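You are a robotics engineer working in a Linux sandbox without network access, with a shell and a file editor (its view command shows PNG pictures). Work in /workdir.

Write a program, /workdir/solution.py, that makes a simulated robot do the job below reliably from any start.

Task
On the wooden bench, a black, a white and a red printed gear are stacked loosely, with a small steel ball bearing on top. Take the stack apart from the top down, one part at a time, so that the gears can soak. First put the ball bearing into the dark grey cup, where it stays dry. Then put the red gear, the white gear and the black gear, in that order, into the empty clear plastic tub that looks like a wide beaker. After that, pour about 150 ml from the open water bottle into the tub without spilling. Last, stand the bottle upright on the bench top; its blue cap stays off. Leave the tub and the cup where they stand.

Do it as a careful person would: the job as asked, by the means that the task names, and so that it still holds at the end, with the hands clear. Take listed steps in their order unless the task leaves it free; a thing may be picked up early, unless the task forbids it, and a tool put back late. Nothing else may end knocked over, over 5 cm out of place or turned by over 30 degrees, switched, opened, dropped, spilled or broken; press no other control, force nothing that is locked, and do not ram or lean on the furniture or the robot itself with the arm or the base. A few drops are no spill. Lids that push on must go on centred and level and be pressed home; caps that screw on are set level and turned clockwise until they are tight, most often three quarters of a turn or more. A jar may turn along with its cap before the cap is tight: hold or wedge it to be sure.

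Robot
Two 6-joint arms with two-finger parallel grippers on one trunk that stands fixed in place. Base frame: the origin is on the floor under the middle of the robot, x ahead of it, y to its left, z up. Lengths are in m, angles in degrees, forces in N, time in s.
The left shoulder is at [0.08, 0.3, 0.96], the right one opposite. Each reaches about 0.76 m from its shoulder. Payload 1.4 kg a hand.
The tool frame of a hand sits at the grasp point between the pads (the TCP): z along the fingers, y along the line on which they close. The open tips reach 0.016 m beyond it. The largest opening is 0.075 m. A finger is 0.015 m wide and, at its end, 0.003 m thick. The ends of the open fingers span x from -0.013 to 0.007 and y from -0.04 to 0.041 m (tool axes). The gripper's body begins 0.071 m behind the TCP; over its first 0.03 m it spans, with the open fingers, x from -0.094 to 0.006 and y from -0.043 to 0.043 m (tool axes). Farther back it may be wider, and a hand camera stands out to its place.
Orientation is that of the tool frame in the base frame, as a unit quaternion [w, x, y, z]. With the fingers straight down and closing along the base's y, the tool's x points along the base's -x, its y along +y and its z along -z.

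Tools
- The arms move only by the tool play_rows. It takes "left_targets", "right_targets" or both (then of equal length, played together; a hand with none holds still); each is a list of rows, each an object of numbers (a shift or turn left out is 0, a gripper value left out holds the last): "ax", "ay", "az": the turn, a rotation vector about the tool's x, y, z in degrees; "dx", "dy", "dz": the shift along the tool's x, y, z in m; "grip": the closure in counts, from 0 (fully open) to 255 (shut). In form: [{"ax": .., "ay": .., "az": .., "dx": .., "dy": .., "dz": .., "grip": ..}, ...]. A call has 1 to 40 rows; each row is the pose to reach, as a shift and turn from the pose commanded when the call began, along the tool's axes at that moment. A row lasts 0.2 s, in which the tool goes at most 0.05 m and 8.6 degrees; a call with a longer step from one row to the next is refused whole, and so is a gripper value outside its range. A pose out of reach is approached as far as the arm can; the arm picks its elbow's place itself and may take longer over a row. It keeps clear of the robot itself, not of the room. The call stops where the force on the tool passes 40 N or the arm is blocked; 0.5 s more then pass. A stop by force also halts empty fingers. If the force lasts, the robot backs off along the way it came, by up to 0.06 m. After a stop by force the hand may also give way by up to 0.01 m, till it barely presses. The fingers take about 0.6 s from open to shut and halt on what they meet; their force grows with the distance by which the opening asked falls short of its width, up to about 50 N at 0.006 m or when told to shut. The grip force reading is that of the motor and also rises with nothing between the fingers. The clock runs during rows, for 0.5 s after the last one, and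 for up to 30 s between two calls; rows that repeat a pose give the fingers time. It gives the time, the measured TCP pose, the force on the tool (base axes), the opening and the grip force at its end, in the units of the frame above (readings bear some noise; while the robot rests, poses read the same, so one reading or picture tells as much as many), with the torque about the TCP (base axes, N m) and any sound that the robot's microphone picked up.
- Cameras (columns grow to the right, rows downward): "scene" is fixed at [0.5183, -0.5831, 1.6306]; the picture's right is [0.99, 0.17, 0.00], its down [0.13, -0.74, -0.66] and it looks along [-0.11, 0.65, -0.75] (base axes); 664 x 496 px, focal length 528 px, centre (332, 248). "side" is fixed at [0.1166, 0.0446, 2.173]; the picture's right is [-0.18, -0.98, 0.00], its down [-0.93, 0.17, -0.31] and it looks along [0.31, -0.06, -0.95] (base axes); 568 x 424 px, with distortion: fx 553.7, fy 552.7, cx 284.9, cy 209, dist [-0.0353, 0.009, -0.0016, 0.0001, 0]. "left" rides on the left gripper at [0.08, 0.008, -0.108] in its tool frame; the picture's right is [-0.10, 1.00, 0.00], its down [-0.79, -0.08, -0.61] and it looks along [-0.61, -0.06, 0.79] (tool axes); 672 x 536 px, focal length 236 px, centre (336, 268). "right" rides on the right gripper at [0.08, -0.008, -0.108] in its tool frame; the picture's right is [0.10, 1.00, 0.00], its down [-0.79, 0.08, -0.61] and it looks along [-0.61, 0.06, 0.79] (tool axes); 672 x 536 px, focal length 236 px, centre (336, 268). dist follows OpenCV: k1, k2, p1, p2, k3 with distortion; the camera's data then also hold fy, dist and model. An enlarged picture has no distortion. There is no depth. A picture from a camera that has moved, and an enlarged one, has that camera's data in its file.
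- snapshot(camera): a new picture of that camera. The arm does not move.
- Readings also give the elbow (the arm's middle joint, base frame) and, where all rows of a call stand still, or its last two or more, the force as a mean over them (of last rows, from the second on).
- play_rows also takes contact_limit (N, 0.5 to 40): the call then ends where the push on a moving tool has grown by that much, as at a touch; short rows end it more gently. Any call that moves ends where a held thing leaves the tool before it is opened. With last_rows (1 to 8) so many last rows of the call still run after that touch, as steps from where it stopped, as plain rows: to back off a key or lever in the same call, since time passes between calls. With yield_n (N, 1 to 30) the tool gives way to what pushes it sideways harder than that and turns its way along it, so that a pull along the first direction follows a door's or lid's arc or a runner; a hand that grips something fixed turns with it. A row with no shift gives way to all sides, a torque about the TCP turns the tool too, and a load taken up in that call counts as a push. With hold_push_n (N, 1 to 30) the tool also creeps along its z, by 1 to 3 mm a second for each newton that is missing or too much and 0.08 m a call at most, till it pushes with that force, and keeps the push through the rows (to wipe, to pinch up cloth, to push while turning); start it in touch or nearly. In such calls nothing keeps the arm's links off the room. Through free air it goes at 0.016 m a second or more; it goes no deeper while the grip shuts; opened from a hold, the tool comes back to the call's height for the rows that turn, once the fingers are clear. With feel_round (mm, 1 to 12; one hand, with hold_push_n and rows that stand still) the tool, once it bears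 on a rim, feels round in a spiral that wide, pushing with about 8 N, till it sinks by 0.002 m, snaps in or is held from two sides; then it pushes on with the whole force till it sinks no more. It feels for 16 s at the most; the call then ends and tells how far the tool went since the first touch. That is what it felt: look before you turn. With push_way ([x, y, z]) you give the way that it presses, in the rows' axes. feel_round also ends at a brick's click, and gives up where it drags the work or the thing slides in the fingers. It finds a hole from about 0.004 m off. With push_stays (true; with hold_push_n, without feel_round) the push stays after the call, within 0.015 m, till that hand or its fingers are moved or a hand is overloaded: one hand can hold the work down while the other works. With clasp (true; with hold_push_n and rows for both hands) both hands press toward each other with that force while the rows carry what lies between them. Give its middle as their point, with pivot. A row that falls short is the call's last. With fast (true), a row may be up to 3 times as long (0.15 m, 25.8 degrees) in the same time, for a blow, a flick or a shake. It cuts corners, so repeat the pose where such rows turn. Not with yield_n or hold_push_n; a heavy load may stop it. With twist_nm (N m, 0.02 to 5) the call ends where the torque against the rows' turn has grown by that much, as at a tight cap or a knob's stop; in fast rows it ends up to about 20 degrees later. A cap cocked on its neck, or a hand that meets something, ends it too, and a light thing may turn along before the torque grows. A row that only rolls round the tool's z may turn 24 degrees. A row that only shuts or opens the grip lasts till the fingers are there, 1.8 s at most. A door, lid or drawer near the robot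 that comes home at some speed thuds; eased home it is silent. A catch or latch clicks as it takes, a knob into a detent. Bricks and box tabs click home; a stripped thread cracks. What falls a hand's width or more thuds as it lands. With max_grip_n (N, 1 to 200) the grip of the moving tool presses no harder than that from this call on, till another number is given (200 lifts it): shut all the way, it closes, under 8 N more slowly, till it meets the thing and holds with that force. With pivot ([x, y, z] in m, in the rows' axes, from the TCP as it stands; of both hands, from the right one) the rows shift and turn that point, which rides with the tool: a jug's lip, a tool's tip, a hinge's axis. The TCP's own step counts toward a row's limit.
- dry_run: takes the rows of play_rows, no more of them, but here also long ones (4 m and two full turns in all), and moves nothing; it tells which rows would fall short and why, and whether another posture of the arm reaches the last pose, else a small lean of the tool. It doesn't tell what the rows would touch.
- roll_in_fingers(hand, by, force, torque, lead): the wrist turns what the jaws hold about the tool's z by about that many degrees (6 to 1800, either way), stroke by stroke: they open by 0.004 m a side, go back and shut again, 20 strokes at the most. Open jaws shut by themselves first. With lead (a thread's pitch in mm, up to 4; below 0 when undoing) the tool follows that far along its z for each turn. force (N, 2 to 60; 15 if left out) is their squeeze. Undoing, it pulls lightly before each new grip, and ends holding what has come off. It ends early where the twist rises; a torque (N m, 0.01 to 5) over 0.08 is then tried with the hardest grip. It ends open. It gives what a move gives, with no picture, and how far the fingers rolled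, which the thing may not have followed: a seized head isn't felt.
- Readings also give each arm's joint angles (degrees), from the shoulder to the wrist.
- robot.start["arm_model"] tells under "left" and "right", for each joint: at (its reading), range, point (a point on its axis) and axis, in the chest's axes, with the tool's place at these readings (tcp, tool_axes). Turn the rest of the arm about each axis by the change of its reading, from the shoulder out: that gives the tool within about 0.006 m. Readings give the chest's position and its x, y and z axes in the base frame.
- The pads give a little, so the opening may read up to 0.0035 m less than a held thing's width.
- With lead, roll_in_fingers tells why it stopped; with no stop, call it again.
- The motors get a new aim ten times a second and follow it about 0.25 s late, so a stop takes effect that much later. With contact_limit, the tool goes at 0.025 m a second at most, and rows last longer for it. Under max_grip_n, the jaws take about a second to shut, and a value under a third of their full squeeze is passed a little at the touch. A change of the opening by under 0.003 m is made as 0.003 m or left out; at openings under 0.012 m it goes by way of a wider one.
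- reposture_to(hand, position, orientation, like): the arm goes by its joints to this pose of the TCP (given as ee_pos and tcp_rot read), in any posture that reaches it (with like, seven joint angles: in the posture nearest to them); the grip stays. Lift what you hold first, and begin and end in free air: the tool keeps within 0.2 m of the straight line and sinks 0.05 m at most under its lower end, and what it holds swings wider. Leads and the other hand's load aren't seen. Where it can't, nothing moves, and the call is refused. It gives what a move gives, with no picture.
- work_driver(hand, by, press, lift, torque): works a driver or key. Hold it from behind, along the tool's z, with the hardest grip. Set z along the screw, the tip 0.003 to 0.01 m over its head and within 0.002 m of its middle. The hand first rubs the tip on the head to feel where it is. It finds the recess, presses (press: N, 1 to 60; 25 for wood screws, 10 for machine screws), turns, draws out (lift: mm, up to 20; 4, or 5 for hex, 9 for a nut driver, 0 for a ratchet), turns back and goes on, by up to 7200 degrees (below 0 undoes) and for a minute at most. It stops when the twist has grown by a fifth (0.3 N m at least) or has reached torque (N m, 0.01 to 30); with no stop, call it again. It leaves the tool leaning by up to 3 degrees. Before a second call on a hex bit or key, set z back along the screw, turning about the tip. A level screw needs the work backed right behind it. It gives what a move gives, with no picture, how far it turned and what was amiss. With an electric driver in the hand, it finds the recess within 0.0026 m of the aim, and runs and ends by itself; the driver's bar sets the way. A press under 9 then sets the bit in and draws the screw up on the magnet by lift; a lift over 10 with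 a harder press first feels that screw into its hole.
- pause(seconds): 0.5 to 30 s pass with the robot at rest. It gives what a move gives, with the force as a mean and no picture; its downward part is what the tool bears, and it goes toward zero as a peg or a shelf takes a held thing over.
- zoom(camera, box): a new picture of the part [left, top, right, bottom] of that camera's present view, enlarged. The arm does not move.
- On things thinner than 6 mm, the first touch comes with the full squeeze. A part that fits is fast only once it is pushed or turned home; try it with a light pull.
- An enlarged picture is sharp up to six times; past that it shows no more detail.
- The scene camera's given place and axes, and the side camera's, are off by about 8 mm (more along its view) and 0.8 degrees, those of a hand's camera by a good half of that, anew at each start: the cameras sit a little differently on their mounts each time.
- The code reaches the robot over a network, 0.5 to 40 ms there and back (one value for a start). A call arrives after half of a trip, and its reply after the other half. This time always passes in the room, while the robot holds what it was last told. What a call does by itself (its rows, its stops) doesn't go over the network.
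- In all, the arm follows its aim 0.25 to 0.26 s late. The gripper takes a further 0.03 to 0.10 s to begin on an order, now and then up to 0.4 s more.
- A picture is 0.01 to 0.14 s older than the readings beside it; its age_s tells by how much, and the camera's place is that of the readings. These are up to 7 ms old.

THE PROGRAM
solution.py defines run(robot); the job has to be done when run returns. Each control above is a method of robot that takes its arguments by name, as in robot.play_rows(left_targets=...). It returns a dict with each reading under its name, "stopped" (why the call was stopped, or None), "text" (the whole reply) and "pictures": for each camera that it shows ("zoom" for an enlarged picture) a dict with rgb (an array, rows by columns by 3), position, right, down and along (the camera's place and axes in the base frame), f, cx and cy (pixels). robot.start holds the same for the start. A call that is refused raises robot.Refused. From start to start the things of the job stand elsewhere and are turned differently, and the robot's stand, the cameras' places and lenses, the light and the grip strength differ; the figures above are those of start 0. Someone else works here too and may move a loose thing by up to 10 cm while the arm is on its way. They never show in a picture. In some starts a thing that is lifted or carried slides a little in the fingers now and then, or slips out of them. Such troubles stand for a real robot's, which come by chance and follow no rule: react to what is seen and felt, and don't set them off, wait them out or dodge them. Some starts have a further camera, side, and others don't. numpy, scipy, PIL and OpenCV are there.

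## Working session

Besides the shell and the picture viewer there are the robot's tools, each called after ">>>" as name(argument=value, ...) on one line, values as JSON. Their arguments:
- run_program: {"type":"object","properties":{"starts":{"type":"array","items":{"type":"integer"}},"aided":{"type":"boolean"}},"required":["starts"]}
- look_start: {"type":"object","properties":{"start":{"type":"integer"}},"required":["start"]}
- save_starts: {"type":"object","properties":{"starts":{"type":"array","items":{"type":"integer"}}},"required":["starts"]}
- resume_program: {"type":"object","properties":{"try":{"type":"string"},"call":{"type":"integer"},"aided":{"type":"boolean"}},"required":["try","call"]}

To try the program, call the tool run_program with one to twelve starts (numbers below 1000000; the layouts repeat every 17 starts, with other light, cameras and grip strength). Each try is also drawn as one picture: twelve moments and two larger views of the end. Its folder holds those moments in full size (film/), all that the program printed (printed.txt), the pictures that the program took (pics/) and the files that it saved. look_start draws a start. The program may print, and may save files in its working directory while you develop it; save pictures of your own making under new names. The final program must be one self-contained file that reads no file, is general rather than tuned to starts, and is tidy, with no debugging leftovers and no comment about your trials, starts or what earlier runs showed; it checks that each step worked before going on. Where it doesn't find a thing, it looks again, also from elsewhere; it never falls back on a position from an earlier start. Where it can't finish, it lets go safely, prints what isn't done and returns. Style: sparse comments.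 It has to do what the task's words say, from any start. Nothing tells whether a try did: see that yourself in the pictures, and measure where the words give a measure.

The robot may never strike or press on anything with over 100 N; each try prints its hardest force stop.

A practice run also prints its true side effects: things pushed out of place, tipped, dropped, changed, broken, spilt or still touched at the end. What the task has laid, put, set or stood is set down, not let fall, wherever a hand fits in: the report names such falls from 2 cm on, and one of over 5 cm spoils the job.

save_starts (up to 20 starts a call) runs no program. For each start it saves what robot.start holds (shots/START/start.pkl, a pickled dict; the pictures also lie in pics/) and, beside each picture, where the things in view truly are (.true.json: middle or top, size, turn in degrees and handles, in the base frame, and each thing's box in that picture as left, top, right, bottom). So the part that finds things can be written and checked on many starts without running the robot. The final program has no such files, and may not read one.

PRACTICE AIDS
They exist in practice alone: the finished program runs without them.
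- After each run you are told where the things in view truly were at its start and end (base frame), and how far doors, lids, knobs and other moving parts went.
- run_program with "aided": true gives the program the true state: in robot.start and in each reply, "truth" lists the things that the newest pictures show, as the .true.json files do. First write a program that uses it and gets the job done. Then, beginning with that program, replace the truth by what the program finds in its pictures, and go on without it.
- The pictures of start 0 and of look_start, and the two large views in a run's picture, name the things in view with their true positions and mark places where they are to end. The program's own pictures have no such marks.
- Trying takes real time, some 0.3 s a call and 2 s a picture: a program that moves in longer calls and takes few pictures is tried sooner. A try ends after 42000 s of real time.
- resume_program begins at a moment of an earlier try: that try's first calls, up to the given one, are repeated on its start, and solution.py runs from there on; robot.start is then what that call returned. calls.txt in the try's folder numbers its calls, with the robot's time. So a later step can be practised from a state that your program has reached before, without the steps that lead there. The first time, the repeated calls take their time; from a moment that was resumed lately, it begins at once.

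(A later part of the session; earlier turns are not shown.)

```bash
cd /workdir; ls; ls dev; wc -l dev/*.py
```

```text
dev
pics
runs
shots
solution.py
start0
a.png
a.py
dbg.py
e1.py
e2.py
fr.py
grid.py
hook.py
j0.py
j1.py
k.py
kin_check.py
lay.py
lm.py
m.py
m0.png
m1.png
m2.png
mont.py
mv.py
p2.py
p3.py
p3r.py
p4r.py
p5r.py
p_base.py
pl.py
pnp.py
s.py
summ.py
t1.py
t10.py
t11.py
t12.py
t2.py
t3.py
t4.py
t5.py
t6.py
t7.py
t8.py
t9.py
v0.py
  142 dev/a.py
   33 dev/dbg.py
   55 dev/e1.py
   26 dev/e2.py
    7 dev/fr.py
   23 dev/grid.py
   38 dev/hook.py
   65 dev/j0.py
  137 dev/j1.py
  190 dev/k.py
   17 dev/kin_check.py
   12 dev/lay.py
   14 dev/lm.py
   12 dev/m.py
   17 dev/mont.py
    9 dev/mv.py
   26 dev/p2.py
   80 dev/p3.py
   35 dev/p3r.py
   29 dev/p4r.py
   12 dev/p5r.py
   71 dev/p_base.py
   50 dev/pl.py
   38 dev/pnp.py
   41 dev/s.py
   12 dev/summ.py
   20 dev/t1.py
   18 dev/t10.py
   14 dev/t11.py
   12 dev/t12.py
   29 dev/t2.py
   22 dev/t3.py
   13 dev/t4.py
   19 dev/t5.py
   13 dev/t6.py
    5 dev/t7.py
   22 dev/t8.py
   13 dev/t9.py
  173 dev/v0.py
 1564 total
```

```bash
cd /workdir/dev; cat k.py v0.py s.py
```

```text
"""Take the gear stack apart, put the gears to soak and pour 150 ml of water on them."""
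import cv2
import numpy as np
from scipy import ndimage
from scipy.optimize import least_squares
from scipy.spatial.transform import Rotation

BENCH = 0.85
UP = np.array([0.0, 0.0, 1.0])
OPEN = 0.075


# ---------------------------------------------------------------- geometry

def turn(axis, degrees):
    """Rotation matrices about the x, y or z axis."""
    a = np.radians(np.asarray(degrees, float))
    i, j = (axis + 1) % 3, (axis + 2) % 3
    m = np.zeros(a.shape + (3, 3))
    m[..., axis, axis] = 1
    m[..., i, i] = m[..., j, j] = np.cos(a)
    m[..., j, i], m[..., i, j] = np.sin(a), -np.sin(a)
    return m


def rotation(vector):
    return Rotation.from_rotvec(vector, degrees=True).as_matrix()


def rotvec(matrix):
    return Rotation.from_matrix(matrix).as_rotvec(degrees=True)


def facing(heading, tilt):
    """Tool axes with a level closing line and the fingers leaning forward from straight down."""
    return turn(2, heading) @ turn(1, 180 - np.asarray(tilt, float))


def norm(v):
    return np.linalg.norm(v, axis=-1)


def unit(v):
    return v / np.maximum(norm(v), 1e-12)[..., None]


def bearing_of(v):
    return np.degrees(np.arctan2(v[..., 1], v[..., 0]))


def choices(*ranges):
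    return [a.ravel() for a in np.meshgrid(*ranges, indexing="ij")]


def place(p, R, points):
    """Tool-frame points in the base frame, for one pose or many."""
    return p[..., None, :] + points @ np.swapaxes(R, -1, -2)


# ---------------------------------------------------------------- the arm's body

UPPER, FORE, FORE_BEND, WRIST = 0.264, 0.2522, 13.76, 0.074
WRIST_TO_TCP = np.array([0.044, 0.0, 0.1663])
LOW = np.array([-140.0, -84, 30, -85, -84, -114])
HIGH = np.array([140.0, 114, 170, 85, 84, 114])
TIP = np.array([0.0, 0.0, 0.016])

FINGER_EDGE = np.array(
    [(6, z) for z in (16, 9, 2, -6, -14, -21, -28, -35, -42, -52, -66)]
    + [(-6, 16), (-13, 8), (-20, 0), (-26, -7), (-32, -14), (-38, -21), (-44, -28), (-51, -36),
       (-62, -43), (-78, -49), (-95, -52), (-95, -68), (-20, -30), (-20, -55), (-50, -60)]) / 1000
PALM = np.array(
    [(x, y, -76, 14) for x in (-84, -58, -30, -4) for y in (-34, 0, 34)]
    + [(-44, 0, z, 32) for z in (-105, -130, -155, -180)] + [(-83, 0, -97, 20)]
    + [(x, 0, -116, 12) for x in (0, 17, 34, 51, 68)] + [(87, 0, -116, 26)]) / 1000


def finger_points(opening):
    x, z = FINGER_EDGE.T
    thick = np.interp(z, [-0.055, -0.014, 0.016], [0.025, 0.0075, 0.003])
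    return np.concatenate([np.c_[x, s * (opening / 2 + t), z] for s in (-1, 1) for t in (0 * thick, thick)])


def shoulder(side):
    return np.array([0.06, 0.3 if side == "left" else -0.3, 0.96])


def joints_for(side, p, R):
    """Joint angles for tool poses, and how far (degrees) they stay inside their ranges."""
    w = p - R @ WRIST_TO_TCP - shoulder(side)
    a1 = bearing_of(w)
    m = turn(2, -a1) @ R
    a5 = -np.degrees(np.arcsin(np.clip(m[..., 1, 2], -1, 1)))
    a6 = np.degrees(np.arctan2(m[..., 1, 0], m[..., 1, 1]))
    pitch = (np.degrees(np.arctan2(m[..., 0, 2], m[..., 2, 2])) + 60) % 360 - 60
    x = norm(w[..., :2]) - 0.02 - WRIST * np.sin(np.radians(pitch))
    z = w[..., 2] - WRIST * np.cos(np.radians(pitch))
    c = (x * x + z * z - UPPER ** 2 - FORE ** 2) / (2 * UPPER * FORE)
    bend = np.arccos(np.clip(c, -1, 1))
    a2 = np.degrees(np.arctan2(x, z) - np.arctan2(FORE * np.sin(bend), UPPER + FORE * np.cos(bend)))
    a3 = np.degrees(bend) + FORE_BEND
    q = np.stack([a1, a2, a3, pitch - a2 - a3, a5, a6], -1)
    return q, np.minimum(q - LOW, HIGH - q).min(-1)


def chain(side, q):
    """Elbow, wrist joint, wrist centre, wrist axes and the tool's pose at these joint angles."""
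    yaw = turn(2, q[..., 0])
    elbow = shoulder(side) + 0.02 * yaw[..., 0] + UPPER * (yaw @ turn(1, q[..., 1]))[..., 2]
    joint = elbow + FORE * (yaw @ turn(1, q[..., 1] + q[..., 2] - FORE_BEND))[..., 2]
    axes = yaw @ turn(1, q[..., 1:4].sum(-1))
    centre = joint + WRIST * axes[..., 2]
    R = axes @ turn(0, q[..., 4]) @ turn(2, q[..., 5])
    return elbow, joint, centre, axes, centre + R @ WRIST_TO_TCP, R


def tool_pose(side, q):
    return chain(side, q)[4:]


def arm_balls(side, q):
    """Centres and radii of balls that cover the arm up to the fingers' roots."""
    elbow, joint, centre, axes, p, R = chain(side, q)
    links = [elbow + t * (joint - elbow) for t in (0.0, 0.3, 0.55, 0.8, 1.0)]
    links += [centre - d * axes[..., 0] for d in (0.055, 0.08)] + [(joint + centre) / 2 - 0.03 * axes[..., 0]]
    radii = np.r_[0.05, 0.045, 0.045, 0.045, 0.048, 0.038, 0.038, 0.04, PALM[:, 3]]
    return np.concatenate([np.stack(links, -2), place(p, R, PALM[:, :3])], -2), radii


def gap_to_posts(points, radii, posts):
    """Least distance from balls to upright cylinders (x, y, radius, top)."""
    gap = np.full(points.shape[:-2], 1.0)
    for x, y, r, top in posts:
        out = np.hypot(points[..., 0] - x, points[..., 1] - y) - r
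        over = points[..., 2] - top
        d = np.where((out > 0) & (over > 0), np.hypot(out, over), np.maximum(out, over))
        gap = np.minimum(gap, (d - radii).min(-1))
    return gap


def gap_to_balls(points, radii, others, other_radii):
    squares = (points ** 2).sum(-1)[..., None] + (others ** 2).sum(-1) - 2 * points @ others.T
    return (np.sqrt(np.maximum(squares, 0)) - radii[:, None] - other_radii).min((-2, -1))


def line(q0, q1, step=2.0):
    n = int(np.ceil(np.abs(q1 - q0).max() / step)) + 1
    return np.linspace(q0, q1, max(n, 2))


def route(side, q0, q1, gap, need=0.02):
    """A short joint path with room around it; gap(q) gives the room at many postures."""
    rng = np.random.default_rng(0)
    ends = gap(np.array([q0, q1]))

    def cost(a, b):
        q = line(a, b, 2.5)
        p = tool_pose(side, q)[0]
        floor = np.full(len(q), need)
        for end, room in zip((q0, q1), ends):
            floor = np.minimum(floor, room - 0.002 + 0.15 * norm(p - tool_pose(side, end)[0]))
        room = gap(q)
        if (room < floor).any():
            return np.inf
        length = norm(np.diff(p, axis=0)) + norm(np.diff(q, axis=0)) * 0.001
        return (length * (1 + (0.05 / np.maximum(room[1:], 0.008)) ** 2)).sum() + 0.03

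    best, path = cost(q0, q1), [q0, q1]
    if gap(line(q0, q1)).min() > 0.05:
        return path
    for spread in (12.0, 25.0, 40.0):
        mix = np.clip(rng.uniform(-0.3, 1.3, (400, 1)), 0, 1)
        vias = q0 + mix * (q1 - q0) + rng.normal(size=(400, 6)) * spread * [0.7, 1, 1, 1, 0.5, 0.5]
        vias = np.clip(vias, LOW, HIGH)
        vias = vias[gap(vias) > need + 0.01][:70]
        there = np.array([cost(q0, v) for v in vias])
        back = np.array([cost(v, q1) for v in vias])
        for i in np.argsort(there)[:7]:
            for j in np.argsort(back)[:7]:
                if there[i] + back[j] < best:
                    total = there[i] + cost(vias[i], vias[j]) + back[j]
                    if total < best:
                        best, path = total, [q0, vias[i], vias[j], q1]
        for v, total in zip(vias, there + back):
            if total < best:
                best, path = total, [q0, v, q1]
        if np.isfinite(best):
            return path
    return None

# ---------------------------------------------------------------- pictures

def smooth(image, sigma):
    return cv2.GaussianBlur(image.astype(np.float32), (0, 0), sigma)


class View:
    """A picture with its camera."""

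    def __init__(self, picture):
        self.rgb = picture["rgb"]
        self.eye = np.array(picture["position"], float)
        self.axes = np.array([picture["right"], picture["down"], picture["along"]], float)
        self.f, self.centre = picture["f"], np.array([picture["cx"], picture["cy"]])
        self.size = np.array(self.rgb.shape[1::-1])
        self.layers = {}

    def pixel(self, points):
        d = (points - self.eye) @ self.axes.T
        return self.centre + self.f * d[..., :2] / np.maximum(d[..., 2:], 1e-3)

    def ray(self, pixels):
        d = (pixels - self.centre) / self.f
        return unit(d @ self.axes[:2] + self.axes[2])

    def layer(self, name, blur):
        """A blurred log-colour channel. The layer haze is warm where wood shows, bare or through clear plastic."""
        key = name, round(max(blur, 0.7), 1)
        if not self.layers:
            r, g, b = np.moveaxis(np.log(smooth(self.rgb, 0.6) + 8), 2, 0)
            self.layers = {"warm": r - b, "red": r - g, "light": g, "pale": b, "dark": -r}
        if key not in self.layers and name == "haze":
            wood = self.wood()
            image = smooth(self.layers["warm"] * wood, key[1]) / np.maximum(smooth(wood, key[1]), 1e-3)
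            self.layers[key] = np.where(wood, image, np.float32("nan"))
        elif key not in self.layers:
            self.layers[key] = smooth(self.layers[name], key[1])
        return self.layers[key]

    def wood(self):
        if "wood" not in self.layers:
            warm = self.layer("warm", 1.2)
            brown = np.abs(self.layer("red", 1.2) - 0.39 * warm) < 0.09
            usual = np.percentile(np.r_[warm[brown & (warm > 0.38)], 0.6], 65)
            mask = brown & (warm > 0.47 * usual) & (warm < 1.35 * usual)
            self.layers["wood"] = ndimage.binary_erosion(mask, iterations=2, border_value=1)
        return self.layers["wood"]

    def sample(self, image, points):
        uv = (self.pixel(points) - 0.5).astype(np.float32)
        flat = uv.reshape(-1, uv.shape[-2], 2)
        return cv2.remap(image, flat, None, cv2.INTER_LINEAR, borderMode=cv2.BORDER_CONSTANT,
                         borderValue=np.nan).reshape(uv.shape[:-1])


def ring(radius, z, start=0, end=360, n=48):
    """Points and tangents of an arc; angle 0 faces the camera."""
    a = np.radians(start + (end - start) * (np.arange(n) + 0.5) / n)
    return np.c_[radius * np.cos(a), radius * np.sin(a), z + 0 * a], np.c_[-np.sin(a), np.cos(a), 0 * a]


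def flanks(eye, low, high, n=12):
    """The two outlines of a cone between (radius, z) low and high, and the angle at which they lie."""
    slope = (high[0] - low[0]) / (high[1] - low[1])
    a = np.arccos(np.clip((low[0] + slope * (eye[2] - low[1])) / eye[0], -1, 1))
    r, z = np.linspace(low, high, 2 * n + 1)[1::2].T
    points = np.concatenate([np.c_[r * np.cos(a), s * r * np.sin(a), z] for s in (1, -1)])
    tangents = np.concatenate([np.tile([slope * np.cos(a), s * slope * np.sin(a), 1], (n, 1)) for s in (1, -1)])
    return (points, tangents), np.degrees(a)


def edge(eye, curve, layer, step, across=None, rough=0.0):
    """A curve across which a layer rises by about step, outwards or along the direction across."""
    points, tangents = curve
    n = unit(np.cross(tangents, points - eye))
    out = points * [1, 1, 0] if across is None else across
    return points, n * np.sign((n * out).sum(-1))[:, None], layer, step, rough


class Shape:
    """Edges of a round thing that stands on its origin; build(eye) lists them for a camera in its x-z plane."""

    def __init__(self, build, middle, grain, size):
        self.build, self.middle, self.grain, self.size = build, middle, grain, size

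    def rate(self, view, middles, axes, width):
        """How well the edges lie on the picture's, for many poses; about 0.4 for a good fit."""
        to_eye = ((view.eye - middles)[:, None] @ axes)[:, 0]
        R = axes @ turn(2, bearing_of(to_eye))
        feet = middles - self.middle * axes[..., 2]
        eye = np.array([norm(to_eye[:, :2]).mean(), 0, to_eye[:, 2].mean() + self.middle])
        scale = view.f / norm(to_eye).mean()
        width = max(width, 1.0 / scale)
        total, count = 0, 0
        for points, n, layer, step, rough in self.build(eye):
            span = max(width, rough)
            image = view.layer(layer, 0.6 * span * scale)
            rise = (view.sample(image, place(feet, R, points + span * n))
                    - view.sample(image, place(feet, R, points - span * n))) / step
            total, count = total + np.nan_to_num(rise / (1 + np.abs(rise))).sum(-1), count + len(points)
        return total / count


def climb(score, start, spread, widths, n=128, rounds=5):
    """Cross-entropy search from coarse to fine; score(x, width) rates many rows at once."""
    rng = np.random.default_rng(0)
    mean, cov = np.array(start, float), np.diag(np.square(spread, dtype=float))
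    for width in widths:
        for _ in range(rounds):
            x = rng.multivariate_normal(mean, cov, n, method="eigh")
            x[0] = mean
            best = x[np.argsort(-score(x, width))[:n // 8]]
            d = best - mean
            mean, cov = best.mean(0), 0.6 * d.T @ d / len(d) + 0.4 * cov
        cov = 1.5 * cov
    return mean, float(score(mean[None], widths[-1])[0])


def peaks(points, scores, apart, count):
    chosen = []
    for i in np.argsort(-scores):
        if all(norm(points[i] - points[j]) > apart for j in chosen):
            chosen.append(i)
            if len(chosen) == count:
                break
    return chosen


def locate(view, shape, foot, axes=np.eye(3), reach=0.02, depth=0.01, lean=3.0, tries=3):
    """Fits a shape near a guess. Gives its foot, its axes and the fit's score."""
    middle = foot + shape.middle * axes[:, 2]
    ray = unit(middle - view.eye)
    across = unit(np.cross(ray, view.axes[1]))
    frame = np.array([across, np.cross(ray, across), ray])
    distance = norm(middle - view.eye)

    def poses(x):
        middles = view.eye + (1 + x[:, 2:3] / distance) * (x[:, :2] @ frame[:2] + distance * ray)
        return middles, axes @ turn(0, x[:, 3]) @ turn(1, x[:, 4])

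    def score(x, width):
        doubt = (x[:, 2] / depth) ** 2 + (x[:, 3] ** 2 + x[:, 4] ** 2) / lean ** 2
        return shape.rate(view, *poses(x), width) - 0.001 * doubt

    grain = max(shape.grain, distance / view.f)
    ticks = np.arange(-int(reach / grain), int(reach / grain) + 1) * grain
    deep = min(grain * distance / shape.size, depth)
    grid = np.stack(np.meshgrid(ticks, ticks, [0, -deep, deep] if deep < depth else [0], 0, 0), -1).reshape(-1, 5)
    widths = grain / np.array([1, 2, 4, 8])
    spread = [grain / 2, grain / 2, deep, lean * 0.7, lean * 0.7]
    fits = [climb(score, grid[i], spread, widths[:2], 64, 4)
            for i in peaks(grid[:, :2], score(grid, grain), 2.5 * grain, tries)]
    x, best = climb(score, max(fits, key=lambda fit: fit[1])[0], np.array(spread) / 2, widths[1:])
    middles, leaned = poses(x[None])
    return middles[0] - shape.middle * leaned[0, :, 2], leaned[0], best



def search(view, shape, z, count=3):
    """The likeliest feet of a shape that stands at this height anywhere on the front of the bench."""
    feet, scores = [], []
    for x, y in zip(*choices((0.36, 0.57), np.arange(-0.48, 0.4, 0.16))):
        grain = max(shape.grain, 1.2 * norm(view.eye - [x + 0.1, y + 0.08, z]) / view.f)
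        tile = np.c_[(*choices(np.arange(x, x + 0.21, grain), np.arange(y, y + 0.16, grain), [z]),)]
        uv = view.pixel(tile + shape.middle * UP)
        tile = tile[((uv > 0) & (uv < view.size)).all(-1)]
        if len(tile):
            feet.append(tile)
            scores.append(shape.rate(view, tile + shape.middle * UP, np.eye(3)[None], 0.7 * grain))
    if not feet:
        return []
    feet, scores = np.concatenate(feet), np.concatenate(scores)
    return [feet[i] for i in peaks(feet, scores, shape.size / 2, count)]


# ---------------------------------------------------------------- the things

def bearing_edges(eye):
    return [edge(eye, ring(0.0088, 0.007), "light", 1), edge(eye, ring(0.0064, 0.007, n=32), "dark", 1),
            edge(eye, ring(0.011, 0.007, 90, 270, 24), "warm", 0.5)]


def cup_edges(eye):
    sides, a = flanks(eye, (0.0315, 0), (0.035, 0.075))
    return [edge(eye, sides, "warm", 0.4), edge(eye, ring(0.035, 0.075, a, 360 - a, 36), "warm", 0.4),
            edge(eye, ring(0.0315, 0, -a, a, 24), "warm", 0.4), edge(eye, ring(0.0328, 0.075, -80, 80, 32), "light", 0.5)]


def tub_edges(eye):
    sides, a = flanks(eye, (0.0415, 0.003), (0.049, 0.075))
    return [edge(eye, ring(0.049, 0.075, n=96), "haze", 0.05), edge(eye, sides, "haze", 0.05),
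            edge(eye, ring(0.0384, 0.003, n=48), "haze", 0.04)]


def bottle_edges(eye):
    sides, a = flanks(eye, (0.033, 0.038), (0.033, 0.1135), 20)
    lower, band, upper = (ring(0.033, z, 8 - a, a - 8, 24) for z in (0.038, 0.102, 0.1135))
    return [edge(eye, sides, "warm", 0.3), edge(eye, lower, "light", 0.3, UP), edge(eye, band, "warm", -0.7, UP),
            edge(eye, upper, "warm", 0.7, UP), edge(eye, ring(0.0168, 0.1705), "warm", 0.7)]


def gear(radius, height, layer, step):
    def edges(eye):
        sides, a = flanks(eye, (radius - 0.0003, 0.001), (radius - 0.0003, height - 0.001))
        return [edge(eye, sides, layer, step, rough=0.0005),
                edge(eye, ring(radius - 0.002, height, a, 360 - a, 28), layer, step, rough=0.0012),
                edge(eye, ring(radius - 0.002, 0, -a, a, 28), layer, step, rough=0.0012)]
    return Shape(edges, height / 2, 0.0025, radius)


SHAPES = {"bearing": Shape(bearing_edges, 0.007, 0.0012, 0.01), "cup": Shape(cup_edges, 0.05, 0.003, 0.04),
          "tub": Shape(tub_edges, 0.05, 0.003, 0.05), "bottle": Shape(bottle_edges, 0.1, 0.004, 0.06),
          "red": gear(0.022, 0.017, "red", -0.7), "white": gear(0.026, 0.017, "pale", -0.5),
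          "black": gear(0.03, 0.011, "dark", -0.7)}
```

```bash
cd /workdir/dev; cat a.py pl.py
```

```text
# ---------------------------------------------------------------- the arm

SLACK = np.array([0.15, 0.6, 0.3, 0.26, 0.22, 0.2])


class Trouble(Exception):
    """A step can't go on as planned."""


class Slipped(Trouble):
    """The held thing has left the fingers."""


def zoom_on(robot, camera, view, point, radius):
    """An enlarged picture of the ball of this radius round a point."""
    half = np.clip(view.f * radius / norm(point - view.eye) / view.size[1], 1 / 12, 0.5) * view.size
    middle = np.clip(view.pixel(point), half, view.size - half)
    box = np.clip(np.round([middle - half, middle + half]), 0, view.size).astype(int)
    return View(robot.zoom(camera=camera, box=box.ravel().tolist())["pictures"]["zoom"])


def sweep(p0, R0, p1, R1, n=24):
    t = np.linspace(0, 1, n)[:, None]
    return p0 + t * (p1 - p0), R0 @ rotation(t * rotvec(R0.T @ R1))


class Arm:
    """One arm. Its poses are the readings, turned by the lean that its camera last found."""

    def __init__(self, robot, side):
        self.robot, self.side, self.reply = robot, side, robot.start
        self.aim = p, R = self.read()
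        self.slack, self.lean, self.shift, self.offset = np.zeros(6), np.eye(3), np.zeros(3), np.zeros(3)
        self.camera = View(robot.start["pictures"][side])
        self.eye, self.eye_axes = (self.camera.eye - p) @ R, self.camera.axes @ R

    def read(self):
        w, x, y, z = self.reply[self.side + "_tcp_rot"]
        return np.array(self.reply[self.side + "_ee_pos"], float), Rotation.from_quat([x, y, z, w]).as_matrix()

    def pose(self):
        p, R = self.read()
        return p, self.lean @ R

    def posture(self):
        return joints_for(self.side, *self.pose())[0]

    def width(self):
        return self.reply[self.side + "_gripper_width"]

    def play(self, rows, **options):
        self.reply = self.robot.play_rows(**{self.side + "_targets": rows}, **options)
        return self.reply["stopped"] or ("out of reach" in self.reply["text"] and "out of reach")

    def follow(self, qs, pace=1.0, **options):
        """Runs along a joint path, leading each joint by its sag and its slack."""
        p, R = tool_pose(self.side, np.array(qs))
        steps = np.maximum(norm(np.diff(p, axis=0)) / 0.03, norm(rotvec(np.swapaxes(R[:-1], 1, 2) @ R[1:])) / 6)
        way = np.r_[0, np.cumsum(steps + 1e-9)]
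        t = np.linspace(0, 1, int(np.ceil(1.3 * way[-1] / pace)) + 1)[1:]
        t = way[-1] * (0.4 * t + 0.6 * t * t * (3 - 2 * t))
        qs = np.array([np.interp(t, way, q) for q in joints_for(self.side, p, self.lean.T @ R)[0].T]).T
        here = joints_for(self.side, *self.read())[0]
        sag = np.clip(joints_for(self.side, *self.aim)[0] - here - SLACK * self.slack, -7, 7)
        aims = []
        for q, step in zip(qs, np.diff(qs, axis=0, prepend=[here])):
            self.slack = np.clip(self.slack + step / 0.15, -1, 1)
            aims.append(tool_pose(self.side, q + sag + SLACK * self.slack))
        for k in range(0, len(aims), 40):
            p0, R0 = self.aim
            rows = [dict(zip(("dx", "dy", "dz", "ax", "ay", "az"), np.r_[(p - p0) @ R0, rotvec(R0.T @ R)].tolist()))
                    for p, R in aims[k:k + 40]]
            self.aim = aims[k + len(rows) - 1]
            stopped = self.play(rows, **options)
            if stopped:
                self.aim = self.read()
                raise (Slipped if "held thing" in stopped else Trouble)(f"the {self.side} arm was stopped: {stopped}")

    def slide(self, p, R=None, pace=1.0, **options):
        """Moves in a straight line."""
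        p0, R0 = self.pose()
        self.follow(joints_for(self.side, *sweep(p0, R0, p, R0 if R is None else R))[0], pace, **options)

    def settle(self, p, R, within=0.001, pace=0.5, tries=5):
        for _ in range(tries):
            p0, R0 = self.pose()
            if norm(p - p0) < within and norm(rotvec(R0.T @ R)) < 800 * within:
                break
            self.slide(p, R, pace)

    def grip(self, opening, **options):
        self.play([{"grip": int(round(255 * (1 - np.clip(opening / OPEN, 0, 1))))}], **options)
        return self.width()

    def mounted(self, view, p, R):
        view.eye, view.axes = p + R @ (self.eye - self.shift), self.eye_axes @ R.T
        return view

    def look(self, point, radius):
        view = zoom_on(self.robot, self.side, self.mounted(self.camera, *self.pose()), point, radius)
        R = view.axes.T @ self.eye_axes
        return self.mounted(view, view.eye - R @ self.eye, self.lean @ R)

    def find_fingers(self):
        """Finds how the camera sits on its mount from the fingers' edges."""
        p, R = self.pose()
        view = self.mounted(self.look(p + R @ [0, 0, 0.005], 0.05), np.zeros(3), np.eye(3))
        points, normals = [], []
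        for s in (-1, 1):
            y = s * self.width() / 2
            for a, b, out, n in (((-0.008, y, 0.0134), (-0.0276, y, -0.012), (0, -s, 0), 16),
                                 ((0.0065, y + s * 0.0027, 0.015), (0.0065, y + s * 0.0076, -0.012), (0, s, 0), 16),
                                 ((0.0065, y + s * 0.0005, 0.016), (0.0065, y + s * 0.002, 0.016), (1, 0, 1), 5)):
                normal = unit(np.cross(np.subtract(b, a), a - view.eye))
                points += list(np.linspace(a, b, n))
                normals += n * [normal * np.sign(normal @ out)]
        points, normals = np.array(points), np.array(normals)

        def score(x, width):
            at, blur = x[:, None] + points, 4 * width * view.f
            rise = sum(view.sample(image, at + width * normals) - view.sample(image, at - width * normals)
                       for image in (view.layer("light", blur), view.layer("warm", blur))) / 0.8
            return np.nan_to_num(rise / (1 + np.abs(rise))).mean(-1)

        grid = np.stack(np.meshgrid(*3 * [np.arange(-7, 8) * 0.002]), -1).reshape(-1, 3) - self.shift
        shift, fit = climb(score, grid[np.argmax(score(grid, 0.002))], 3 * [0.001], (0.001, 0.0005, 0.00025))
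        if fit > 0.2:
            self.shift = self.shift + shift
        return fit

    def measure(self, shape, foot, reach=0.02, radius=None, depth=0.012, trust=0.6, least=0.2):
        """Locates an upright thing and learns from its axis how the hand leans."""
        view = self.look(foot + shape.middle * UP, radius or 1.4 * shape.size + reach)
        foot, axes, fit = locate(view, shape, foot, reach=reach, depth=depth, lean=2.0)
        if fit < least:
            return None
        p = self.read()[0]
        fix = rotation(trust * np.degrees(np.cross(axes[:, 2], UP)))
        self.lean = fix @ self.lean
        return p + fix @ (foot + shape.middle * axes[:, 2] - p) - shape.middle * UP


# ---------------------------------------------------------------- planning

SIZES = {"cup": [(0.036, 0.075)], "tub": [(0.05, 0.075)], "bottle": [(0.033, 0.145), (0.019, 0.188)],
         "cap": [(0.018, 0.016)], "black": [(0.03, 0.014)], "white": [(0.026, 0.02)], "red": [(0.022, 0.02)],
         "bearing": [(0.011, 0.007)]}
BOTTLE_BALLS = np.array([(0, 0, 0.02, 0.036), (0, 0, 0.055, 0.034), (0, 0, 0.09, 0.034), (0, 0, 0.12, 0.034),
                         (0, 0, 0.15, 0.024), (0, 0, 0.176, 0.018)])
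BOTTLE_OUTLINE = np.array([(0.033, z) for z in np.linspace(0, 0.125, 14)]
                          + list(np.linspace((0.0305, 0.134), (0.0135, 0.168), 8)) + [(0.017, 0.17), (0.0135, 0.188)])
PARTS = ("black", "white", "red", "bearing")
GRIP_HEIGHT = {"black": 0.004, "white": 0.006, "red": 0.006, "bearing": -0.0015}
GAPE = {"black": OPEN, "white": OPEN, "red": 0.068, "bearing": 0.034}
INSIDE = {"cup": (0.029, 0.0328), "tub": (0.0384, 0.0465)}
CORNER = np.array([0.006, 0.0, 0.016])
LIP = np.array([0.0135, 0.0, 0.188])


def part_outline(part):
    radius, height = SIZES[part][0]
    return np.concatenate([ring(radius, z, n=16)[0] for z in (0, height)])


def deepest(vessel, points):
    """The lowest height of an origin at which its points (many sets of them) clear a vessel's wall."""
    low, high = INSIDE[vessel]
    out = norm(points[..., :2]) + 0.003
    lowest = np.where(out > high, 0.079, np.interp(out, [low, high], [0.0, 0.075]))
    return (lowest - points[..., 2]).max(-1)


def pour_poses(tips):
    """The bottle's poses at these tips, for a tub that stands on the origin and a pour along x."""
    R = turn(1, tips)
    outline = place(np.zeros(3), R, np.insert(BOTTLE_OUTLINE, 1, 0, axis=1) - LIP)
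    back = np.interp(tips, [0, 20, 55, 75], [0.09, 0.06, 0.03, 0.017])
    outside = np.abs(np.abs(outline[..., 0] - back[:, None]) - 0.048)
    rim = 0.075 + np.interp(tips, [55, 75], [0.025, 0.01])[:, None] - np.maximum(outside - 0.005, 0)
    floor = np.maximum(np.interp(tips, [0, 40], [0.11, 0.05])[:, None], rim)
    lips = np.c_[-back, 0 * back, (floor - outline[..., 2]).max(-1)]
    return lips - R @ LIP, R


def pour_path(tub, way, spin, hold, tips):
    """Tool poses that tip the bottle, held at the pose hold in its own axes, towards the bearing way."""
    feet, R = pour_poses(np.asarray(tips, float))
    way, spin = turn(2, way)[..., None, :, :], turn(2, spin)[..., None, :, :]
    feet, R = tub + (way @ feet[..., None])[..., 0], way @ R @ spin
    return feet + R @ hold[0], R @ hold[1]
```

```bash
cd /workdir/dev; cat j1.py e2.py hook.py
```

```text
# ---------------------------------------------------------------- the job

class Job:
    """Holds the things' places as the scene camera sees them; each arm adds its own offset."""

    def __init__(self, robot):
        self.robot = robot
        self.arms = {side: Arm(robot, side) for side in ("left", "right")}
        self.scene = View(robot.start["pictures"]["scene"])
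        self.at, self.back = {}, 0.6

    def other(self, arm):
        return self.arms["left" if arm.side == "right" else "right"]

    def posts(self, arm, skip=()):
        posts = [(0.6, 0, 5, BENCH), (self.back + 5, 0, 5, BENCH + 0.045), (self.back + 5.13, 0, 5, BENCH + 0.35)]
        posts += [(x, y, r, z + h) for name, (x, y, z) in self.at.items() if name not in skip for r, h in SIZES[name]]
        return posts + np.insert(arm.offset, 2, 0)

    def room(self, arm, q, skip=(), opening=None, load=None, within=()):
        """Free space round the arm at many postures. The fingers and their load may enter the things within."""
        balls, radii = arm_balls(arm.side, q)
        other = self.other(arm)
        gap = np.minimum(gap_to_posts(balls, radii, self.posts(arm, skip)),
                         gap_to_balls(balls, radii, *arm_balls(other.side, other.posture())) - 0.06)
        p, R = tool_pose(arm.side, q)
        posts = self.posts(arm, (*skip, *within))[1 if within else 0:]
        gap = np.minimum(gap, gap_to_posts(place(p, R, finger_points(opening or arm.width())), 0, posts))
        if load is not None:
            gap = np.minimum(gap, gap_to_posts(place(p, R, load[:, :3]), load[:, 3], posts))
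        return gap

    def travel(self, arm, p, R, pace=1.0, load=None):
        q, margin = joints_for(arm.side, p, R)
        path = margin > -3 and route(arm.side, arm.posture(), q, lambda q: self.room(arm, q, load=load), 0.025)
        if not path:
            raise Trouble(f"no way for the {arm.side} arm")
        arm.follow(np.concatenate([line(a, b, 1.0) for a, b in zip(path, path[1:])]), pace)

    def park(self, arm):
        s = 1 if arm.side == "left" else -1
        p, arm.lean = np.array([0.28, 0.4 * s, 1.0]), np.eye(3)
        if norm(arm.pose()[0] - p) > 0.03:
            self.travel(arm, p, facing(10 * s, 20))

    def sight(self, arm, name, reach, **options):
        """Measures a thing with a hand's camera."""
        foot = arm.measure(SHAPES[name], self.at[name] + arm.offset, reach, **options)
        if foot is None:
            raise Trouble(f"the {arm.side} camera doesn't find the {name}")
        arm.offset = foot - self.at[name]
        return foot

    def rate_poses(self, arm, stops, R, **options):
        """Scores choices of a row of poses by their free space and by the joints' reserve."""
        q, margin = joints_for(arm.side, stops, R[:, None])
        room, margin = self.room(arm, q, **options).min(-1), margin.min(-1)
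        return np.minimum(room, 0.02) + np.minimum(room - 0.008, 0) * 5 + 0.001 * np.minimum(margin, 10) - (margin < 0)

    def plan_grasp(self, arm, part):
        foot = self.at[part] + arm.offset
        straight = bearing_of(foot - shoulder(arm.side))
        heading, tilt = choices(straight + np.arange(-80, 81, 5), np.arange(20, 56, 2.5))
        R = facing(heading, tilt)
        stops = np.stack([over(foot, part, R, up) for up in (0, 0.035, 0.065)], 1)
        score = self.rate_poses(arm, stops, R, opening=GAPE[part], within=PARTS)
        score -= 0.0004 * np.abs(tilt - 25) + 0.00004 * np.abs(heading - straight)
        i = np.argmax(score)
        return score[i], R[i]

    def plan_release(self, arm, part, vessel, held):
        """The pose at which the held outline comes nearest to what lies in the vessel."""
        foot = self.at[vessel] + arm.offset
        opening = 2 * SIZES[part][0][0] + 0.005
        tilts, aheads = np.arange(10, 56, 2.5), np.arange(-0.016, 0.0161, 0.002)
        R = facing(0, tilts)
        starts = aheads[:, None, None] * [1, 0, 0] - R @ CORNER
        starts[..., 2] = 0
        z = deepest(vessel, place(starts, R, np.r_[finger_points(opening), held]))
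        best = np.argmin(z + 0.05 * np.abs(aheads)[:, None], 0), np.arange(len(tilts))
        rest = 0.003 + sum(SIZES[name][0][1] for name, into in self.done.items() if into == vessel)
        fall = z[best] + (held @ np.swapaxes(R, 1, 2))[..., 2].min(-1) - rest
        spots = starts[best] + (z[best] - np.minimum(fall, 0))[:, None] * UP
        straight = bearing_of(foot - shoulder(arm.side))
        heading, k = choices(straight + np.arange(-80, 81, 5), np.arange(len(tilts)))
        R, spots = facing(heading, tilts[k]), (turn(2, heading) @ spots[k, :, None])[..., 0]
        stops = np.stack([foot + spots, foot + spots * [1, 1, 0] + 0.135 * UP], 1)
        score = self.rate_poses(arm, stops, R, opening=opening, within=(vessel,), skip=(part,))
        slant = np.degrees(np.arccos(np.clip(unit(held[16] - held[0]) @ np.swapaxes(R, 1, 2) @ UP, -1, 1)))
        score -= np.maximum(fall[k], 0) + 5 * np.maximum(fall[k] - 0.04, 0) + 0.0003 * slant + 0.00004 * np.abs(heading - straight)
        i = np.argmax(score)
        return score[i], spots[i], R[i], fall[k[i]]

    def plan_move(self, part, vessel):
        plans = []
        for arm in self.arms.values():
            score, R = self.plan_grasp(arm, part)
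            held = (part_outline(part) - over(np.zeros(3), part, R, 0)) @ R
            plans.append((score + self.plan_release(arm, part, vessel, held)[0], arm.side, R))
        score, side, R = max(plans, key=lambda plan: plan[0])
        if score < -0.5:
            raise Trouble(f"no arm can take the {part} to the {vessel}")
        return self.arms[side], R

    def take(self, arm, part, R):
        """Grips a part and lifts it. Gives its outline in the tool's axes."""
        arm.grip(GAPE[part])
        self.travel(arm, over(self.at[part] + arm.offset, part, R, 0.065), R)
        for up, reach in ((0.035, 0.04), (0.014, 0.012), (0, 0.008), (0, 0.006)):
            foot = self.sight(arm, part, reach, trust=0.6 if part == "bearing" else 0.3)
            arm.settle(over(foot, part, R, up), R, 0.001 if up < 0.02 else 0.003, tries=3)
        p, R = arm.pose()
        width, diameter = arm.grip(0, max_grip_n=20), 2 * SIZES[part][0][0]
        if not diameter - 0.008 < width < diameter + 0.002:
            arm.grip(GAPE[part])
            arm.slide(p + 0.05 * UP, R)
            raise Trouble(f"the fingers missed the {part}")
        arm.slide(p + 0.025 * UP, R, 0.5)
        arm.slide(over(foot, part, R, 0.065), R, 0.5)
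        return (part_outline(part) + foot - p) @ R

    def put(self, arm, part, vessel, held):
        _, spot, R, fall = self.plan_release(arm, part, vessel, held)
        above = spot * [1, 1, 0] + 0.135 * UP
        self.travel(arm, self.at[vessel] + arm.offset + above, R, 0.7, np.r_[held.mean(0), SIZES[part][0][0] + 0.003][None])
        for height, reach in ((0.115, 0.035), (0.095, 0.012), (spot[2], 0.008)):
            foot = self.sight(arm, vessel, reach)
            arm.settle(foot + np.r_[spot[:2], height], R, 0.0015, tries=3)
        arm.grip(2 * SIZES[part][0][0] + 0.005)
        arm.slide(foot + above, R, 0.5)


def over(foot, part, R, up):
    """Where the TCP is when the fingers' lowest corner is this far above its grip on a part."""
    return foot + (GRIP_HEIGHT[part] + up) * UP - R @ CORNER - 0.3 * up * R[..., 2] * [1, 1, 0]

def run(robot):
    J = Job(robot); J.done = {}
    def survey():
        robot.snapshot(camera='scene')
        for k in NAMES:
            if NAMES[k] in TRUE and k not in J.done: J.at[k] = true_foot(k)
    survey(); J.back = J.at['black'][0] + .13
    for a in J.arms.values():
        a.slide(a.pose()[0] + 0.05 * UP); J.park(a); TAG[0] = 'tips'; a.find_fingers()
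    sight = J.sight
    def spy(arm, name, reach, **kw):
        TAG[0] = name; f = sight(arm, name, reach, **kw); print('  ', name, ((f - true_foot(name)) * 1000).round(1), rotvec(arm.lean)[:2].round(1), end=''); return f
    J.sight = spy
    for part in PARTS[::-1]:
        v = 'cup' if part == 'bearing' else 'tub'
        for attempt in range(3):
            try:
                TAG[0] = 'survey'; survey(); zoom_on(robot, 'scene', J.scene, J.at[part], .06)
                arm, R = J.plan_move(part, v); J.park(J.other(arm)); print('\n', part, arm.side, end='')
                held = J.take(arm, part, R); print(' w', arm.width(), end='\n    '); at = J.at.pop(part); TAG[0] = 'held'; arm.look(arm.pose()[0], .06)
                J.put(arm, part, v, held); J.done[part] = v; TAG[0] = 'after'; arm.look(J.at[v] + arm.offset + .04 * UP, .08); print(' end', true_foot(part) - true_foot(v), TRUE[NAMES[part]].get('tilt'), end='')
                J.park(arm); break
            except Trouble as e:
                print('\nTROUBLE', e, arm.pose()[0]); TAG[0] = 'trouble'; arm.look(arm.pose()[0], .2); arm.slide(arm.pose()[0] + .05 * UP); J.park(arm)
    TAG[0] = 'end'; zoom_on(robot, 'scene', J.scene, J.at['tub'] + .04 * UP, .08)


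# ---- dev hook
import pickle, traceback
np.set_printoptions(precision=4, suppress=True, linewidth=200)
NAMES={'bearing':'ball bearing','red':'red printed gear','white':'white printed gear','black':'black printed gear','cup':'grey bead cup','tub':'clear soak tub','bottle':'distilled water bottle','cap':'lid'}
LOG=[];MOVES=[];TRUE={};TAG=['']
def slim(r): return {k:v for k,v in r.items() if k not in('pictures','truth')}
def true_foot(n):
    t=TRUE[NAMES[n]]; return np.r_[t['centre'][:2],t['foot_top_z'][0]]
class Spy:
    def __init__(s,r):
        s.r=r; s.start=r.start; s.Refused=r.Refused; s.last=r.start; s.note(r.start)
    def note(s,r):
        for t in r.get('truth') or []: TRUE[t['name']]=t
    def __getattr__(s,name):
        f=getattr(s.r,name)
        def call(**kw):
            r=f(**kw); s.note(r)
            if name in('zoom','snapshot'):
                pic=r['pictures']['zoom' if name=='zoom' else kw['camera']]
                LOG.append(dict(tag=TAG[0],cam=kw['camera'],pic=pic,truth=r.get('truth'),T=dict(TRUE),read=slim(s.last),call=len(MOVES)+len(LOG)))
            else:
                s.last=r; MOVES.append((name,kw,slim(r),TAG[0]))
            return r
        return call
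_zoom_on=zoom_on
def zoom_on(*a):
    v=_zoom_on(*a); LOG[-1]['view']=v; return v
_run=run
def run(robot):
    try: _run(Spy(robot))
    except Exception: print(traceback.format_exc()[-1500:])
    finally:
        for e in LOG:
            v=e.pop('view',None)
            if v is not None: e['raw']={k:x for k,x in e['pic'].items() if k!='rgb'}; e['pic']=dict(e['pic'],position=v.eye,right=v.axes[0],down=v.axes[1],along=v.axes[2])
        pickle.dump((LOG,MOVES),open('log.pkl','wb'))
```

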